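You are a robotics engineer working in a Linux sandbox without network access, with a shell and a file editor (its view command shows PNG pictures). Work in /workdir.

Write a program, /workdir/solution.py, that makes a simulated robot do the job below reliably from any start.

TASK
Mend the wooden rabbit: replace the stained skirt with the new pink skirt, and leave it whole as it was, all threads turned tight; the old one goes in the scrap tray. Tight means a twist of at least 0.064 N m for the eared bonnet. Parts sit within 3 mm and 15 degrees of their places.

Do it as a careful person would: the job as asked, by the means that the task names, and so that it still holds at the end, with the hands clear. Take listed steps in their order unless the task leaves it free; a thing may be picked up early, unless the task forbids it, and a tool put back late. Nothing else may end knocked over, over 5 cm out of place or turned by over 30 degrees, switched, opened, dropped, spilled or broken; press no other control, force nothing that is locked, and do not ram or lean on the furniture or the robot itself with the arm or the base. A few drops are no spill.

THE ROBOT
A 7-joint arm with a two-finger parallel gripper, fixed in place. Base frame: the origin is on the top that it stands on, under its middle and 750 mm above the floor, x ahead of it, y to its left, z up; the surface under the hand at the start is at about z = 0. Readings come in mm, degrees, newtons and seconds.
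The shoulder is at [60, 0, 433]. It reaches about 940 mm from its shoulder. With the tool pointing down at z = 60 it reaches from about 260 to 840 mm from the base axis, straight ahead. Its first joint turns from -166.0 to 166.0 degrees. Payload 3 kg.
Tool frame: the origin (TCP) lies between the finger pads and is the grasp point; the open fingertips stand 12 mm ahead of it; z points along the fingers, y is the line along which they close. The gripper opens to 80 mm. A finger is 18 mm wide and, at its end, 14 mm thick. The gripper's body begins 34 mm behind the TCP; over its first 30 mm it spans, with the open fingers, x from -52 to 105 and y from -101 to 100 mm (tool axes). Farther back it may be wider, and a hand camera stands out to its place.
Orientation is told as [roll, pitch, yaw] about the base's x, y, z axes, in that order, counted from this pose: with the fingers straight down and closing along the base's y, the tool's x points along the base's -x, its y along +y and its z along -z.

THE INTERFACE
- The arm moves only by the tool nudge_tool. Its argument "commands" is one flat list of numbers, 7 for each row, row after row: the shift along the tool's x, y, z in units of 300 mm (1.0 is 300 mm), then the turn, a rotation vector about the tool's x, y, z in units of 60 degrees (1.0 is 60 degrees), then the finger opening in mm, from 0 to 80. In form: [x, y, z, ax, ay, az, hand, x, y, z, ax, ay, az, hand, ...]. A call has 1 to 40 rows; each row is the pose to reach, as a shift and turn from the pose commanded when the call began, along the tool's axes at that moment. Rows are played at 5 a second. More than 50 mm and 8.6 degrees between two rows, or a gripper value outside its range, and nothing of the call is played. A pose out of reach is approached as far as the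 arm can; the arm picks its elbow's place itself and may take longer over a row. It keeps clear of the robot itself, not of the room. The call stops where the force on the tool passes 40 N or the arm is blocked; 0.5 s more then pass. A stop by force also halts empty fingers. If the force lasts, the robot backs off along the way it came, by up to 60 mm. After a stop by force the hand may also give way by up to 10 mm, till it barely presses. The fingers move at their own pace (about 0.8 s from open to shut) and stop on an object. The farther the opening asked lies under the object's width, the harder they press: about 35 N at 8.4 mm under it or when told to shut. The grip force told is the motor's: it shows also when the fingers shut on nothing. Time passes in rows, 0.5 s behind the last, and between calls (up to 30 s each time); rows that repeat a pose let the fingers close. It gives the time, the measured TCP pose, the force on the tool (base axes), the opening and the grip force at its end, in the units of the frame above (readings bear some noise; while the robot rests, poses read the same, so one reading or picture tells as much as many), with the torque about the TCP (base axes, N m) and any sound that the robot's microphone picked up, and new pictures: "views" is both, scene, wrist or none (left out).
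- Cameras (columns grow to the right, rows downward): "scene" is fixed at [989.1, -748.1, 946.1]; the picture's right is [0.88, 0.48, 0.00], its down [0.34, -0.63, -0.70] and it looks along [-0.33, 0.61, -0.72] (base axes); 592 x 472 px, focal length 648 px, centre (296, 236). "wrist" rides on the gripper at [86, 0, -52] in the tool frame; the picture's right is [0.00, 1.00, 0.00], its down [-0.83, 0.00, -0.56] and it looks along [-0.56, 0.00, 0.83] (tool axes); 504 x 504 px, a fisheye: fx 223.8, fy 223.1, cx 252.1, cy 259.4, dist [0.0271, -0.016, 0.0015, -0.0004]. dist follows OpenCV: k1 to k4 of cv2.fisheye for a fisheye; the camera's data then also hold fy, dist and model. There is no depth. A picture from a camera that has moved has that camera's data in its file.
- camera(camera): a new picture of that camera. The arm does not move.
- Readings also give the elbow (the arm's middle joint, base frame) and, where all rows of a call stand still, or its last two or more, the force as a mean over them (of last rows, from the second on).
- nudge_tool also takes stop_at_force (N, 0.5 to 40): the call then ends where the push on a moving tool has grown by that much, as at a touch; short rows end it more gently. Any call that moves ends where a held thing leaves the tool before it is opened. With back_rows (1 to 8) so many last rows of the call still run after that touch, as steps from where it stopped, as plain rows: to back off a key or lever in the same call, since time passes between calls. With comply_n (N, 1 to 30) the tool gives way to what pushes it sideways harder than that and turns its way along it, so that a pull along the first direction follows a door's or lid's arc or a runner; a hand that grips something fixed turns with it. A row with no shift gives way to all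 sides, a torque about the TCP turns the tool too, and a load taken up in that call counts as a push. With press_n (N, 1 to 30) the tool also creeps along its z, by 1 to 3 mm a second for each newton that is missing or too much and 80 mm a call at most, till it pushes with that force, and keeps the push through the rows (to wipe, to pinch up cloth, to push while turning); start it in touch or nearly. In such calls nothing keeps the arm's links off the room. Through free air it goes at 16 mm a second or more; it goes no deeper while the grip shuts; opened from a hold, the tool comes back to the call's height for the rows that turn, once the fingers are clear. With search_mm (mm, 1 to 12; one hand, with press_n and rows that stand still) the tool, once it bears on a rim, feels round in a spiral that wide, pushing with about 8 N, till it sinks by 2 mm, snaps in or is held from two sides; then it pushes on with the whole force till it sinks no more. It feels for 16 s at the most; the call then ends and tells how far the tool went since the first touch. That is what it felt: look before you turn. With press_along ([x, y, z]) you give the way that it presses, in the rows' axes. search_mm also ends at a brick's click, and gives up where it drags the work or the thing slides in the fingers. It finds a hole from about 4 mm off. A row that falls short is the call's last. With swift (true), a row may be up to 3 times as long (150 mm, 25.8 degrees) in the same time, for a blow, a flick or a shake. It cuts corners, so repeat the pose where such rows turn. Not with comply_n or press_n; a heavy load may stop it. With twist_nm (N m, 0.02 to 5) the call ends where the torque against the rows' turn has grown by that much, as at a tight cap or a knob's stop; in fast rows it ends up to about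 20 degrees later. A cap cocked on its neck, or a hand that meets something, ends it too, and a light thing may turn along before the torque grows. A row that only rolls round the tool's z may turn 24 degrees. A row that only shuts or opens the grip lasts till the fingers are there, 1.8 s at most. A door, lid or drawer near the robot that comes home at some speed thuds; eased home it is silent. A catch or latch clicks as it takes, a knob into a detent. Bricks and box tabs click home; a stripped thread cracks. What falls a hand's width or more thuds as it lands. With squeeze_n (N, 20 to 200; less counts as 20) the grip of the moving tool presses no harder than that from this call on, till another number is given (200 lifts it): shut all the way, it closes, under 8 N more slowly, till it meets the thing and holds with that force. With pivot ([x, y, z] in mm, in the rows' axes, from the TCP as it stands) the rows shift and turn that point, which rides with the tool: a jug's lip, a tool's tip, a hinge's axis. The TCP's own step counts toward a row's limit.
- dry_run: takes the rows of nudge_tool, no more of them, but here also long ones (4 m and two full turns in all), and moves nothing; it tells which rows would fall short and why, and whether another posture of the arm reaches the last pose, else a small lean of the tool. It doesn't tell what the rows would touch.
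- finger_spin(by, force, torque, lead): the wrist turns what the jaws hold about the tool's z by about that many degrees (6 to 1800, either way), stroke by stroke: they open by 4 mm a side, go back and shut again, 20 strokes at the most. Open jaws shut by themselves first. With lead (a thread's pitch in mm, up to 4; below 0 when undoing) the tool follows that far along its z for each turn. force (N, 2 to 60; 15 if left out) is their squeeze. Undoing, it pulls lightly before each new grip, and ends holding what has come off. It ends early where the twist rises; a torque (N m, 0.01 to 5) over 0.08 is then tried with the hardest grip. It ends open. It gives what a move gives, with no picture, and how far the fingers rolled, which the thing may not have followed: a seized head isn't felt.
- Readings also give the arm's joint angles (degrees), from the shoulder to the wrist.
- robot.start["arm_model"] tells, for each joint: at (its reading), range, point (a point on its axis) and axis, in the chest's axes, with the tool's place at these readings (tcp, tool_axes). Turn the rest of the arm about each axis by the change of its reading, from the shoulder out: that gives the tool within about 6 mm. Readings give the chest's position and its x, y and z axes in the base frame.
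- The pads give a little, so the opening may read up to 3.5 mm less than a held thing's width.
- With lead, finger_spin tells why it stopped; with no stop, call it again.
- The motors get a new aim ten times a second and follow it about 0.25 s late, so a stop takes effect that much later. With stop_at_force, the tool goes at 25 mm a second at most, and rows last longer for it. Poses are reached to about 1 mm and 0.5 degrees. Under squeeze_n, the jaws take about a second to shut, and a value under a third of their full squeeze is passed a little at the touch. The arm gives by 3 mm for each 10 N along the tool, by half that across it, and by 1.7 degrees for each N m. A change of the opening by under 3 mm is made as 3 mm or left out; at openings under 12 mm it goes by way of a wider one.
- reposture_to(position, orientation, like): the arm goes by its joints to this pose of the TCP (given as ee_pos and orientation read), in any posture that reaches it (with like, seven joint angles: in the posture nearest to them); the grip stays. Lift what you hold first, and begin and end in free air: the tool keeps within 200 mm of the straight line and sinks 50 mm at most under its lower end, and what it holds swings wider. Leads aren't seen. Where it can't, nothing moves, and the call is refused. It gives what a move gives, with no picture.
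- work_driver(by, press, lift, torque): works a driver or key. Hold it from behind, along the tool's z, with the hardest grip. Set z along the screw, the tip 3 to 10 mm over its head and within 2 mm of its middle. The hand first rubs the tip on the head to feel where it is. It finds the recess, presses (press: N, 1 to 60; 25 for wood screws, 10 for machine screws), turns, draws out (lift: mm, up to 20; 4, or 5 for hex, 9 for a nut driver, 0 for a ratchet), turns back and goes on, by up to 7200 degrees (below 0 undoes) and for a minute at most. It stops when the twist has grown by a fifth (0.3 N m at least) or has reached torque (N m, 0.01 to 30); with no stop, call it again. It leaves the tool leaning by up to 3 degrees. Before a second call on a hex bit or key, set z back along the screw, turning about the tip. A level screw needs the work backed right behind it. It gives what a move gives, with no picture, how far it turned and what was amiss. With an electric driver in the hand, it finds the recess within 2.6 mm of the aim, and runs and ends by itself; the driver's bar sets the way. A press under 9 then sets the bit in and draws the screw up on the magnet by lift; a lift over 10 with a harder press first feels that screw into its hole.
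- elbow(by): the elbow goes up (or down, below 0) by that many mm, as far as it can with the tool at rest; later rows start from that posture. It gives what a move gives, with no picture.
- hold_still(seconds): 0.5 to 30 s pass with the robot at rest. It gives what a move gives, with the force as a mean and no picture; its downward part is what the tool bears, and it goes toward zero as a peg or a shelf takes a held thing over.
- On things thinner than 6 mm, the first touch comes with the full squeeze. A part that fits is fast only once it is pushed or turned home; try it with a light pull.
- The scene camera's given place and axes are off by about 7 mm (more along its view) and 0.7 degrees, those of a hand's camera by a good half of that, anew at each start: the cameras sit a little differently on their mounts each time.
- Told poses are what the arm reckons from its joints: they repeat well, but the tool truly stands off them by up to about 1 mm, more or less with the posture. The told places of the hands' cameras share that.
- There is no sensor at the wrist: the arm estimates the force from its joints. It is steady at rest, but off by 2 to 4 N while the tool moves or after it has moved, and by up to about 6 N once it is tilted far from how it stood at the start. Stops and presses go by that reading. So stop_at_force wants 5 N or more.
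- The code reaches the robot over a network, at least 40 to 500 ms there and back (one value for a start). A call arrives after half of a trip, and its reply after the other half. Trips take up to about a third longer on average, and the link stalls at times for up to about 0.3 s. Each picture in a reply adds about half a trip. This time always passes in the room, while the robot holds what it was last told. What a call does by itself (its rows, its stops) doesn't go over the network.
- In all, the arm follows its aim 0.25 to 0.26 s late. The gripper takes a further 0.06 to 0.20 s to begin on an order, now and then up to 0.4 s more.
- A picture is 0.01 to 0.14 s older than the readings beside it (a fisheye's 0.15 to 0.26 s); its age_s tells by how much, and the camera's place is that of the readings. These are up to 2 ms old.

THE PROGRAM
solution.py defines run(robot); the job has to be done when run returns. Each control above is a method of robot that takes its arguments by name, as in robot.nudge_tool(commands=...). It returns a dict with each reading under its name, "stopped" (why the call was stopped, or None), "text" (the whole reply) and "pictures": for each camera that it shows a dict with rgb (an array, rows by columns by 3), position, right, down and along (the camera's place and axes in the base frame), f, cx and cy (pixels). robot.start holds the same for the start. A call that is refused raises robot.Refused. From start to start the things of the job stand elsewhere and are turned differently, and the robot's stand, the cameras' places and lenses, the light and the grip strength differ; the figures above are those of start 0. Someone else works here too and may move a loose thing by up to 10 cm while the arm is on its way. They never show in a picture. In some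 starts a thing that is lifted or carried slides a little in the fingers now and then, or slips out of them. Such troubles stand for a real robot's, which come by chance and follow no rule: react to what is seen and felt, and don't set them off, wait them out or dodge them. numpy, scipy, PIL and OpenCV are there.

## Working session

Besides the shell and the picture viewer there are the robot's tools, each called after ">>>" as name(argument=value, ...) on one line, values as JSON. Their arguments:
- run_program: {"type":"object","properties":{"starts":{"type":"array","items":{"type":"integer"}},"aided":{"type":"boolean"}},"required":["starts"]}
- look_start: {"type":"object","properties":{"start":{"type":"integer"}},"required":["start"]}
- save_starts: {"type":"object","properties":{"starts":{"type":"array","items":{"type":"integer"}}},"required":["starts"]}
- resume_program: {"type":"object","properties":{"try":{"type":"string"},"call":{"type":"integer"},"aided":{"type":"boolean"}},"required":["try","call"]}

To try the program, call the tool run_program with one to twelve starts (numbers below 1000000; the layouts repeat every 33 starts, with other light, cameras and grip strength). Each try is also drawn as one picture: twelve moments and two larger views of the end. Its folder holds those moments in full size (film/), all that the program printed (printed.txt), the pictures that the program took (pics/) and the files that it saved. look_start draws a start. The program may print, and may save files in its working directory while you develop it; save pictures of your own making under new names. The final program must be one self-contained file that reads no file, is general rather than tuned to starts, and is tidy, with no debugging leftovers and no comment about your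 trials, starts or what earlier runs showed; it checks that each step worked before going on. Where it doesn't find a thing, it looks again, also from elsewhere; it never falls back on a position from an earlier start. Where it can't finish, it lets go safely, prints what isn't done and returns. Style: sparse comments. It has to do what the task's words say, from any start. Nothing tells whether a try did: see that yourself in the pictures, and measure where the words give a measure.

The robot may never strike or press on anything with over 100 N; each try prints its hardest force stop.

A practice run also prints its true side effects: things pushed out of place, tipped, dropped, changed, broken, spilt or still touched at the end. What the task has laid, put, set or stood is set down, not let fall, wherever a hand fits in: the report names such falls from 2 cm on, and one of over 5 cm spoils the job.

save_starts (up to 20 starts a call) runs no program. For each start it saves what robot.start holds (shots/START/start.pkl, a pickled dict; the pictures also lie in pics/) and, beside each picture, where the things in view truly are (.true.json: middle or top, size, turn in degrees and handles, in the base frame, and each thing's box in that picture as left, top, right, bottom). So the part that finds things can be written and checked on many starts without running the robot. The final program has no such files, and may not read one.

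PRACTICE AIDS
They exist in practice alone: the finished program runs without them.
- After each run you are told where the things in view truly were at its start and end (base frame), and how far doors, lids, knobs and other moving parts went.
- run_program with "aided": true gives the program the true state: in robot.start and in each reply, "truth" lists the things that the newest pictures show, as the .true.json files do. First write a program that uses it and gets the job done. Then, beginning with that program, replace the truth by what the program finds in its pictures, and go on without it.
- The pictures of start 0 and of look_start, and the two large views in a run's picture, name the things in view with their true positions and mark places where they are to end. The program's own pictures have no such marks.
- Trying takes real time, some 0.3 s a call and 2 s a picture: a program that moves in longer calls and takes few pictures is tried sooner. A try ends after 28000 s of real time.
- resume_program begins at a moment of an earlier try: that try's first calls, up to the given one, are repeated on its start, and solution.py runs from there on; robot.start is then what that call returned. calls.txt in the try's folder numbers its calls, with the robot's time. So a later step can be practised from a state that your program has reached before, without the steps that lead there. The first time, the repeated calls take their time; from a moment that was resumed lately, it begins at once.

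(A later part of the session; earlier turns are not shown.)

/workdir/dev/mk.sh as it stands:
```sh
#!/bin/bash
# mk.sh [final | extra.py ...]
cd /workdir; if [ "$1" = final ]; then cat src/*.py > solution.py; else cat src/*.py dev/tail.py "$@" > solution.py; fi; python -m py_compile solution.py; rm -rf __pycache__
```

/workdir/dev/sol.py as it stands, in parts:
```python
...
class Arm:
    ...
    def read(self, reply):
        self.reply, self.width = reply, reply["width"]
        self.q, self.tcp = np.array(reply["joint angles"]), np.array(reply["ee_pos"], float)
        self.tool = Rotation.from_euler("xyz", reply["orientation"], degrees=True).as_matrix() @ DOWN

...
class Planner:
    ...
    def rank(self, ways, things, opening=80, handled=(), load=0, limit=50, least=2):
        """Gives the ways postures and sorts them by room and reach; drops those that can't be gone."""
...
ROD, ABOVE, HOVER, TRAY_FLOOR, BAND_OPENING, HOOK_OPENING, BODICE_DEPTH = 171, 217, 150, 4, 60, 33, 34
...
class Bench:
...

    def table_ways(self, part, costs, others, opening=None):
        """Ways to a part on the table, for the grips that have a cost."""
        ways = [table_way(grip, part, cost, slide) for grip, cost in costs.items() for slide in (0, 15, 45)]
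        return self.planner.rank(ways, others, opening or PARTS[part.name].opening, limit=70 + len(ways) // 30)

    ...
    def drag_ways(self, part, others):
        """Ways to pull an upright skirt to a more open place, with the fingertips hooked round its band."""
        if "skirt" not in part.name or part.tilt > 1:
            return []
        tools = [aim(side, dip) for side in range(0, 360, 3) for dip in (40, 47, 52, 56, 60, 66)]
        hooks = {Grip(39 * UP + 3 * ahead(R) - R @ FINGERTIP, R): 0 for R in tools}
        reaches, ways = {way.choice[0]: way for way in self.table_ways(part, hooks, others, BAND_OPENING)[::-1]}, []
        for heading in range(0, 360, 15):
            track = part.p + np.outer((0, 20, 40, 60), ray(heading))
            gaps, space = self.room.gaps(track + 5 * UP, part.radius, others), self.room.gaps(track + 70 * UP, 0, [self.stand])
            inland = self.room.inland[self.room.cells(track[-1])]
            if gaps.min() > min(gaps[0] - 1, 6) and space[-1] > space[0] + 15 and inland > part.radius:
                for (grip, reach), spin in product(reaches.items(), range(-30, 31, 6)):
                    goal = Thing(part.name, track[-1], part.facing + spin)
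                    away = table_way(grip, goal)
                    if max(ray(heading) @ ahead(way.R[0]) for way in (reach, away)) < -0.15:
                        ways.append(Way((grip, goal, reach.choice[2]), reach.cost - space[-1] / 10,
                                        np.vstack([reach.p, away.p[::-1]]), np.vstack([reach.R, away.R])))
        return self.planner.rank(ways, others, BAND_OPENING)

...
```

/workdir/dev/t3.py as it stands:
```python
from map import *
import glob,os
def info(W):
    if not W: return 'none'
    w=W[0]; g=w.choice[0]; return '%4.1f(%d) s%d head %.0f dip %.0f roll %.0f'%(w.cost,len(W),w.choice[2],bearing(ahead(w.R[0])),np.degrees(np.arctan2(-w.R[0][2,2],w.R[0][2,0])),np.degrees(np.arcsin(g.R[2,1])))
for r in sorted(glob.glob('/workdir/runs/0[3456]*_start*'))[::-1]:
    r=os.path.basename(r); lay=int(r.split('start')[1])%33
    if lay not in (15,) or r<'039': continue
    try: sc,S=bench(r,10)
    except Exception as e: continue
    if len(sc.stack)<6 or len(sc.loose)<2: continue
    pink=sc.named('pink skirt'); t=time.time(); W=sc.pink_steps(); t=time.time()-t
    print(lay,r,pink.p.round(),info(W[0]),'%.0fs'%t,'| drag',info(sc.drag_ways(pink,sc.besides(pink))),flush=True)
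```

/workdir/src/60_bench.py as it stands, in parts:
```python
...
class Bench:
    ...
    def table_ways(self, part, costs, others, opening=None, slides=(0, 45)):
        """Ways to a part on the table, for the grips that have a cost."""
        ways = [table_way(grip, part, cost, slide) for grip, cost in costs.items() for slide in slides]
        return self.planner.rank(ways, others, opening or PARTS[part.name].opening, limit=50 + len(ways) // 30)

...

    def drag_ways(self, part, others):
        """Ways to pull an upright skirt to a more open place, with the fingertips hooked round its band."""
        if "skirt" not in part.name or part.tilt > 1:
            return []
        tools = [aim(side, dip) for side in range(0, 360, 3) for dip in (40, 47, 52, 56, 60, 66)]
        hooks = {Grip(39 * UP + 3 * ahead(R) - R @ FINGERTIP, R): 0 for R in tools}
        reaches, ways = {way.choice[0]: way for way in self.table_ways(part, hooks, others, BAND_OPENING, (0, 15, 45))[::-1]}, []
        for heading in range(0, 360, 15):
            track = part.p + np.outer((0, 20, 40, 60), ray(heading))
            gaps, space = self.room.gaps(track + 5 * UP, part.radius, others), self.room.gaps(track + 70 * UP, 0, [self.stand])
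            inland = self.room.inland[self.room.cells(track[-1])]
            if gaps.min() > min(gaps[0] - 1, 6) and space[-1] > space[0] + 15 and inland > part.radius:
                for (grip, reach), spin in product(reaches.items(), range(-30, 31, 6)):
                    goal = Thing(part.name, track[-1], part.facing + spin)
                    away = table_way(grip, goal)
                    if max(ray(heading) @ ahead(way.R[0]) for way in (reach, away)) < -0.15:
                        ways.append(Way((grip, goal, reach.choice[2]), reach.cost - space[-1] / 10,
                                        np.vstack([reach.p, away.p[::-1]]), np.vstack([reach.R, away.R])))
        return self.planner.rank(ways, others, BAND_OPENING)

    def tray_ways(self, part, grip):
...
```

```bash
cd /workdir; cat src/80_job.py
```

```text
# ---------------------------------------------------------------- the job

PITCH, THREAD, STEPS = 1.0, 1080, 200
PRESS, HARD_PRESS = 1.3, 3.5  # mm; under the hard one the stand slips at about 0.3 N m
RISE = PITCH * THREAD / 360
FEELERS = [np.zeros(3), *(2 * ray(np.arange(0, 360, 60))), *(4 * ray(np.arange(15, 360, 36)))]


class Job(Scout):
    """`turns` is how many degrees the bonnet is screwed on, `heading` which way the rabbit faced at first."""

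    def __init__(self, robot):
        super().__init__(robot)
        self.turns, self.heading, self.drags_left, self.turn_backs_left = THREAD, 0, 4, 3
        self.upset = self.fit_grip = self.tight = self.unchecked = False

    @property
    def scrapped(self):
        return any(self.named("tray").footprint(part.middle) < -18 for part in self.loose
                   if part.name == "stained skirt" and part not in self.lost)

    def work(self):
        troubles = []
        for _ in range(STEPS):
            try:
                if not self.step():
                    return
            except (Trouble, self.robot.Refused) as trouble:
                print(f"Setback: {trouble}.")
                troubles.append(str(trouble))
                if self.way and not self.lost and not isinstance(trouble, Slip):
                    self.planner.failed.append(self.way)
                if isinstance(trouble, NoWay):
                    self.fit_grip = False
                if self.stack and isinstance(trouble, Bump):
                    self.lose(self.stand)
                self.upset, self.way = True, None
                if troubles[-6:].count(troubles[-1]) == 6:
                    break
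        raise Trouble("too much went wrong")

    def step(self):
        """Does what comes next; tells whether there was anything to do."""
        if self.upset:
            self.recover()
        elif not self.stack:
            self.survey()
            self.wrong, self.heading = self.stack[1], self.stand.facing
        elif self.lost:
            self.find(self.lost[-1])
        elif self.held and self.fit_grip and self.held.name == "stained skirt":
            self.scrap()
        elif self.held and self.fit_grip and self.held.name == self.next_part():
            self.put_on()
        elif self.held:
            self.park()
        elif self.unchecked:
            self.inspect()
        elif self.drags_left and self.named("stained skirt") in self.stack and not self.pink_steps()[0]:
            self.drags_left -= 1
            self.drag(self.named("pink skirt"))
        elif self.wrong in self.stack or self.next_part():
            self.pick_up(self.stack[-1] if self.wrong in self.stack else self.named(self.next_part()))
        elif not self.tight and self.turn_backs_left and not -10 < wrap(self.stand.facing - self.heading) < 25:
            self.turn_back()
        elif not self.tight:
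            self.tighten()
        else:
            return False
        return True

    def next_part(self):
        if self.wrong in self.stack or len(self.stack) > len(ORDER):
            return None
        return ORDER[len(self.stack) - 1] if self.scrapped else "stained skirt"

    def recover(self):
        """Sees whether the part is still in the hand, and takes the hand up into free air."""
        arm = self.arm
        arm.wait(1)
        self.track()
        if self.held and arm.width < arm.least:
            self.lose(self.held)
            self.held = None
        if self.held and self.held.name == "bodice" and arm.width < 2 * arm.least - 3:
            self.fit_grip = False  # it has twisted off its shoulders
        if not self.held:
            arm.least = -1
            arm.fingers(max(arm.opening, 66))
        self.upset = False
        clear = max([ABOVE] + [thing.p[2] + thing.height + 20 for thing in self.stack if thing.footprint(arm.p) < 50])
        if arm.p[2] < clear - 3:
            with suppress(OutOfReach):
                arm.reach(at(arm.p, clear), force=9)

    def find(self, thing):
        if thing.name in ("stand", "tray"):
            self.find_fixture(thing)
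        elif self.find_part(thing) and self.wrong not in self.stack and (thing.name == "stained skirt" or self.askew(thing)):
            self.wrong = thing
        self.lost.remove(thing)
        self.blind.append((thing.p, self.missed_from))
        self.missed_from = np.zeros(3)

    def askew(self, part):
        return part.name not in ROUND and abs(wrap(part.facing - self.stand.facing)) > 10

    def pinch(self, name, width):
        self.arm.fingers(0, FIRM if name == "bonnet" else GENTLE)
        if abs(self.arm.width - width) > 4 if width else self.arm.width < 4:
            raise Trouble(f"the fingers missed the {name}")

    def grasp(self, part, fit_grip=True):
        """Shuts the fingers on the part, which they centre."""
        arm, across = self.arm, self.arm.tool[:, 1]
        sideways = part.name == "bodice" and abs(across @ part.R[:, 0]) > 0.7
        try:
            self.pinch(part.name, fit_grip and (BODICE_DEPTH if sideways else PARTS[part.name].width))
        except Trouble:
            self.lost += [part] * (part in self.loose)
            raise
        part.shift(at(across, 0) * (across @ (arm.tcp - part.middle)))
        (self.stack if part in self.stack else self.loose).remove(part)
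        self.held, self.grip, self.fit_grip = part, Grip.of(part, arm.tcp, arm.tool), fit_grip
        arm.least = 0.5 * arm.width
        self.wrong = None if part is self.wrong else self.wrong

    def put(self, onto, pose):
        """Counts the held part as standing at the pose."""
        self.adopt([self.held], [pose])
        onto.append(self.held)
        self.held, self.arm.least = None, -1

    def descend(self, grip, part, slide=0, thing=None):
        """Goes down to just over the grip on the part, which lies as the thing does that is measured on the way."""
        arm, thing = self.arm, thing or part
        for stage in (0, 1):
            before = thing.copy()
            self.locate([thing])
            if part is not thing:
                part.shift(thing.p - before.p)
            way = table_way(grip, part, slide=slide)
            arm.move(at(way.p[stage], arm.p[2]), way.R[0])
            arm.reach(way.p[1] if stage == 0 else way.p[2] + 3 * UP if part is thing else way.p[2] + 12 * UP)
        return way

    def lift_away(self, slide=0):
        arm = self.arm
        if slide:
            arm.reach(arm.p + 4 * UP - slide * ahead(arm.R))
        arm.reach(at(arm.p, 80))
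        arm.move(at(arm.p, HOVER))

    def pick_up(self, part):
        """Picks up the part, or first one that is in its way."""
        fixed = ("tray", "stained skirt") if self.scrapped else ("tray",)
        part = self.obstacle(part, [thing for thing in self.loose if thing.name not in fixed]) or part
        (self.take_off if part in self.stack else self.fetch)(part)

    def fetch(self, part):
        arm, others = self.arm, self.besides(part)
        ways = [] if part.name == "stained skirt" else self.fit_ways(part, others, self.onward_ways(part))
        free = [] if ways and ways[0].cost < 22 else self.free_ways(part, others)
        if not ways and not free:
            return self.drag(part)
        fit_grip = not free or part.name == "stained skirt" and part.tilt < 1
        grip, _, slide = self.go(free or ways).choice
        arm.fingers(grip.opening if free else PARTS[part.name].opening)
        way = self.descend(grip, part, slide)
        if arm.feel(way.p[2], step=1.5, force=5):
            arm.move(arm.p + 0.7 * UP)
        self.grasp(part, fit_grip)
        self.lift_away(slide)

    def drag(self, part):
        arm = self.arm
        grip, goal, slide = self.go(self.drag_ways(part, self.besides(part))).choice
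        arm.fingers(BAND_OPENING)
        arm.reach(self.descend(grip, part, slide).p[2])
        self.lose(part)
        arm.fingers(HOOK_OPENING, GENTLE)
        arm.reach(*grip.on(goal), force=12)
        self.adopt([part], [goal])
        arm.fingers(BAND_OPENING)
        self.lift_away()

    def park(self):
        arm, part = self.arm, self.held
        self.check_grip(self.look())
        ways = [] if self.fit_grip else self.regrip_ways(part, self.grip)
        planned = self.go(ways or self.foresee(self.parking_ways(part, self.grip, self.things)))
        seen = self.check_grip(self.look())
        pose = landing(part, self.grip, np.degrees(np.arctan2(-arm.R[2, 2], arm.R[2, 0])) + np.arange(-6, 7))[1]
        pose.shift(at(planned.choice[1].middle, 0), turn(bearing(ahead(arm.R)) * UP))
        p, R = self.grip.on(pose)
        arm.move(at(p, HOVER), R)
        arm.lower(p, 8 if seen else 45)
        arm.move(arm.p + 0.7 * UP)
        self.put(self.loose, stood_up(pose) if pose.tilt < 70 else pose)
        self.lost += [part] * (pose.tilt > PARTS[part.name].safe_tilt / 2 or not (self.fit_grip or part.name in ROUND))
        arm.fingers(PARTS[part.name].opening if self.fit_grip else 76)
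        self.lift_away()
        if not self.lost:
            self.locate([part])

    def scrap(self):
        arm, part, tray = self.arm, self.held, self.named("tray")
        self.check_grip(self.look())
        ways = self.tray_ways(part, self.grip)
        self.fit_grip = bool(ways)
        pose = self.go(ways).choice[1].copy()
        self.descend(self.grip, pose, thing=tray)
        arm.lower(self.grip.on(pose)[0], 8)
        self.put(self.loose, stood_up(pose, TRAY_FLOOR))
        arm.fingers(63)
        self.lift_away()
        self.locate([part], slack=18)

    def over_rod(self, part, grips=None, spins=(0,)):
        """Takes the hand over the rod, measuring the rabbit on the way. Gives the way down and its choices."""
        arm = self.arm
        grip, facing, window = self.go(self.rod_ways(part, grips, spins)).choice
        facing -= self.stand.facing
        if not self.held:
            arm.fingers(PARTS[part.name].opening)
        for stage in (0, 1):
            view = self.look()
            if self.held:
                self.fit_grip = self.check_grip(view) and self.held.tilt < 25
                if not self.fit_grip:
                    raise Trouble(f"the {part.name} has slid in the fingers")
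                grip = self.grip
            self.locate(self.stack, [view])
            way = rod_way(part.name, grip, self.stand, facing + self.stand.facing, window)
            arm.move(way.p[stage], way.R[0])
            if stage == 0:
                arm.reach(way.p[1])
        return way

    def screw(self, way, angle, press=PRESS):
        """Turns the gripped bonnet in strokes. Pressing on it keeps the stand from turning along."""
        arm, bonnet, sense, roll = self.arm, self.stack[-1], np.sign(angle), -way.choice[2]
        while angle:
            if 90 - sense * roll < min(abs(angle), 30):
                arm.fingers(PARTS["bonnet"].opening)
                arm.roll(-180 * sense, rate=20)
                roll -= 180 * sense
                self.pinch("bonnet", PARTS["bonnet"].width)
            stroke = sense * min(abs(angle), 100 - sense * roll)
            arm.roll(stroke, press, PITCH, 8 if abs(angle) > 60 else 3)
            bonnet.shift(PITCH * stroke / 360 * UP, turn(stroke * UP), bonnet.p)
            angle, roll, self.turns = angle - stroke, roll + stroke, max(self.turns - stroke, 0)

    def grip_bonnet(self):
        way = self.over_rod(self.stack[-1])
        self.arm.reach(way.p[2] + PITCH * (THREAD - self.turns) / 360 * UP)
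        self.arm.settle()
        self.pinch("bonnet", PARTS["bonnet"].width)
        self.tight, self.unchecked = False, True
        return way

    def leave_rod(self, way):
        arm = self.arm
        arm.reach(at(arm.p, ABOVE))
        arm.move(arm.p, way.R[0])
        arm.move(way.p[0])

    def take_off(self, part):
        arm = self.arm
        if part.name != "bonnet":
            way = self.over_rod(part)
            arm.reach(way.p[-1])
            self.grasp(part)
            return self.leave_rod(way)
        way = self.grip_bonnet()
        self.screw(way, self.turns + 90 if self.turns else 180)
        low, wrong = arm.p, self.wrong
        self.grasp(part)
        arm.move(at(low, ABOVE), step=2)
        if self.hangs():
            arm.move(at(low, ABOVE), step=2)
            arm.move(low - PRESS * UP, step=1)
            self.put(self.stack, Thing(part.name, at(self.stand.p, PARTS[part.name].seat + RISE), part.facing))
            self.wrong = wrong
            raise Trouble("the bonnet is still on its thread")
        self.leave_rod(way)

    def thread(self, p):
        """Feels the held part's hole onto the rod; at p the part would stand on the rod's tip."""
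        arm = self.arm
        arm.fingers(0)
        arm.settle()
        touches = [p[2] - 1.5]
        for offset in FEELERS:
            arm.move(p + offset + 4 * UP)
            for rubbed in (False, True):
                if rubbed:
                    arm.wiggle(at(p + offset, arm.tcp[2] - 2))
                arm.feel(p + offset - 12 * UP, step=1.5, force=5)
                if arm.tcp[2] < np.median(touches) - 3.5:
                    return offset
                touches.append(arm.tcp[2])
            arm.move(at(arm.p, p[2] + 4))
        self.fit_grip = False
        raise Trouble(f"the {self.held.name} would not go onto the rod")

    def put_on(self):
        arm, part = self.arm, self.held
        self.check_grip(self.look())
        spins = ANY_SIDE if part.name in ROUND else (0,)
        if not self.rod_ways(part, [self.grip], spins):
            self.fit_grip = False
            return
        way = self.over_rod(part, [self.grip], spins)
        facing = way.choice[1]
        offset = self.thread(self.grip.on(Thing(part.name, at(self.stand.p, ROD), facing))[0])
        pose = Thing(part.name, at(self.stand.p, PARTS[part.name].seat), facing)
        if part.name == "bonnet":
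            arm.lower(way.p[2] + offset + RISE * UP)
            self.put(self.stack, pose.shift(RISE * UP))
            self.turns, self.unchecked = 0, True
            self.screw(way, 40 - THREAD)
        else:
            for p, R in zip(way.p[2:-1], way.R[2:-1]):
                arm.reach(p + offset, R, force=9, squeeze_n=GENTLE if part.name == "pink skirt" else FIRM)
            arm.lower(way.p[-1] + offset)
            self.put(self.stack, pose)
            self.unchecked = part.name == "head"
        arm.fingers(PARTS[part.name].opening)
        self.leave_rod(way)

    def turn_back(self):
        """Lifts the rabbit a little by its bonnet and undoes the turn that the screwing has given it."""
        self.turn_backs_left -= 1
        way = self.grip_bonnet()
        angle, turns = wrap(self.heading - self.stand.facing) + 4, self.turns
        self.screw(way, angle, press=-5)
        self.turns = turns
        for part in self.stack[:-1]:
            part.shift(0, turn(angle * UP), part.p)
        self.arm.fingers(PARTS["bonnet"].opening)
        self.leave_rod(way)

    def tighten(self):
        """Turns the bonnet home. It is tight once it drags the whole rabbit round against the table's friction."""
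        bonnet, facing, owed = self.stack[-1], self.stand.facing, THREAD - self.turns
        owed += wrap(bonnet.facing - facing - owed)
        self.turns = THREAD - owed
        way = self.grip_bonnet()
        if owed > 60:
            self.screw(way, 40 - owed)
        else:
            self.screw(way, -max(owed, 0) - 11, HARD_PRESS)
        self.arm.fingers(PARTS["bonnet"].opening)
        self.leave_rod(way)
        self.inspect()
        left = wrap(bonnet.facing - self.stand.facing)
        self.tight = owed <= 60 and wrap(facing - self.stand.facing) > 5.5 and (left < 3.5 or owed - left < 3)
        if self.askew(bonnet) and (self.tight or left < 0) and self.wrong not in self.stack:
            self.wrong = bonnet
        if not self.tight:
            raise Trouble("the bonnet is not tight yet")

    def inspect(self):
        """Measures the rabbit from all sides; a part that sits askew or too high has to be put on again."""
        views = self.tour(at(self.stand.p, 90), (BESIDE,) * 3 + (LOW,), 90)
        self.locate(self.stack, views)
        for part in [part for part in self.stack if part.name not in ROUND]:
            if part.name == "head" and part is not self.stack[-1]:
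                part.R = self.stand.R  # the bonnet's brim hides its face
                continue
            score, pose = self.seated(views, part)
            if score:
                part.R = pose.R
                if part.name in ("bodice", "head") and self.wrong not in self.stack:
                    self.wrong = part if self.askew(part) or abs(pose.p[2] - PARTS[part.name].seat) > 2.5 else None
        self.unchecked = False

    def give_up(self):
        """Sets down what the hand holds, on the table or else in the tray, and tells what is left undone."""
        self.wrong = None
        for set_down in (self.park, self.scrap, self.park):
            try:
                self.recover()
                if self.held:
                    set_down()
            except (Trouble, self.robot.Refused) as trouble:
                print(f"Setback while clearing the hand: {trouble}.")
        on = [part.name for part in self.stack[1:]]
        undone = [f"the {name} is not on the rabbit" for name in ORDER if name not in on]
        undone += ["the stained skirt is not in the tray"] * (not self.scrapped) + ["the bonnet is not tight"] * (not self.tight)
        print("Not done: " + ("; ".join(undone) or "the rabbit has not been checked") + ".")


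def run(robot):
    job = Job(robot)
    try:
        job.work()
    except Trouble as trouble:
        print(f"Giving up: {trouble}.")
        job.give_up()
```

```bash
cd /workdir; python - <<'E'
p='src/60_bench.py'; s=open(p).read()
s=s.replace('''    def table_ways(self, part, costs, others, opening=None):''','''    def table_ways(self, part, costs, others, opening=None, least=2):''')
s=s.replace('''limit=70 + len(ways) // 30)''','''limit=70 + len(ways) // 30, least=least)''')
s=s.replace('''    def drag_ways(self, part, others):''','''    def drag_ways(self, part, others, least=2):''')
s=s.replace('''self.table_ways(part, hooks, others, BAND_OPENING)[::-1]}''','''self.table_ways(part, hooks, others, BAND_OPENING, least)[::-1]}''')
s=s.replace('''        return self.planner.rank(ways, others, BAND_OPENING)
''','''        ways = self.planner.rank(ways, others, BAND_OPENING, least=least)
        return ways if ways or least < 0 else self.drag_ways(part, others, least - 2)
''')
open(p,'w').write(s)
E
cat dev/map.py | head -40; cd dev; (timeout 560 python t3.py 2>&1 | cut -c1-220)
```

```text
from b6 import *
def draw(r,i,px=560,q=None,half=450):
    sc,S=bench(r,i); room=sc.room; c=room.grid[100,100]
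    H=room.heights; im=np.zeros(H.shape+(3,),np.uint8); im[:]=(60,60,60); im[room.inland>0]=(90,140,190)
    im[H>0]=np.clip(np.dstack([H*0+40,H*0+40,100+H*0.6])[H>0],0,255)
    k=px/H.shape[0]; im=cv2.resize(im,(px,px),interpolation=cv2.INTER_NEAREST)
    P=lambda p:(int(((p[1]-room.grid[0,0,1])/5+.5)*k),int(((p[0]-room.grid[0,0,0])/5+.5)*k))
    for t in sc.things:
        cv2.circle(im,P(t.middle),int(t.radius/5*k),(255,255,255),1); cv2.putText(im,t.name[:4],P(t.middle),0,0.35,(255,255,0),1)
    for t in S[i]['truth'] or []:
        if 'centre' in t: cv2.circle(im,P(t['centre']),2,(0,255,0),-1)
    cv2.circle(im,P((0,0)),int(125/5*k),(200,200,200),1)
    if q is not None:
        C,R=sc.arm.kin.spheres(np.array([q],float),76)
        for c,rad in zip(C[0],R):
            if c[2]-rad<130: cv2.circle(im,P(c),int(rad/5*k),(0,255,255),1)
    return im[::-1,::-1].copy()
if __name__=='__main__':
    out(np.hstack([draw('034_start8',55,q=[40,34,-34,139,70,58,0])]),'m')
15 063_start48 [147. 226.   0.] none 3s | drag 20.0(78) s15 head -103 dip 56 roll 0
15 063_start213 [145. 225.  -0.] none 3s | drag 27.9(30) s15 head -101 dip 56 roll 0
15 063_start15 [145. 225.  -0.] none 3s | drag 36.2(9) s15 head -99 dip 47 roll -0
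15 063_start147 [146. 225.   0.] none 3s | drag 21.4(60) s15 head -103 dip 56 roll -0
15 063_start114 [146. 225.   0.] none 3s | drag 23.5(72) s15 head -103 dip 52 roll 0
15 053_start213 [145. 225.   0.] none 3s | drag 25.0(36) s15 head -102 dip 56 roll 0
15 051_start147 [146. 225.   0.] none 2s | drag 25.4(42) s15 head -101 dip 52 roll 0
15 042_start114 [147. 225.  -0.] none 2s | drag 25.0(36) s15 head -102 dip 52 roll 0
15 041_start48 [147. 226.   0.] none 3s | drag 19.5(96) s15 head -103 dip 56 roll 0
15 041_start15 [145. 225.   0.] none 2s | drag 25.9(42) s15 head -101 dip 56 roll 0
15 040_start15 [195. 257.   0.]  3.7(176) s0 head -14 dip 100 roll 0 2s | drag none
```

```bash
cd /workdir; dev/mk.sh final; rm -rf /tmp/src_064; cp -r src /tmp/src_064; cp solution.py /tmp/solution_064.py; grep -c "" solution.py; grep -n "truth\|stop_pink\|open(" solution.py | head
```

```text
2062
```

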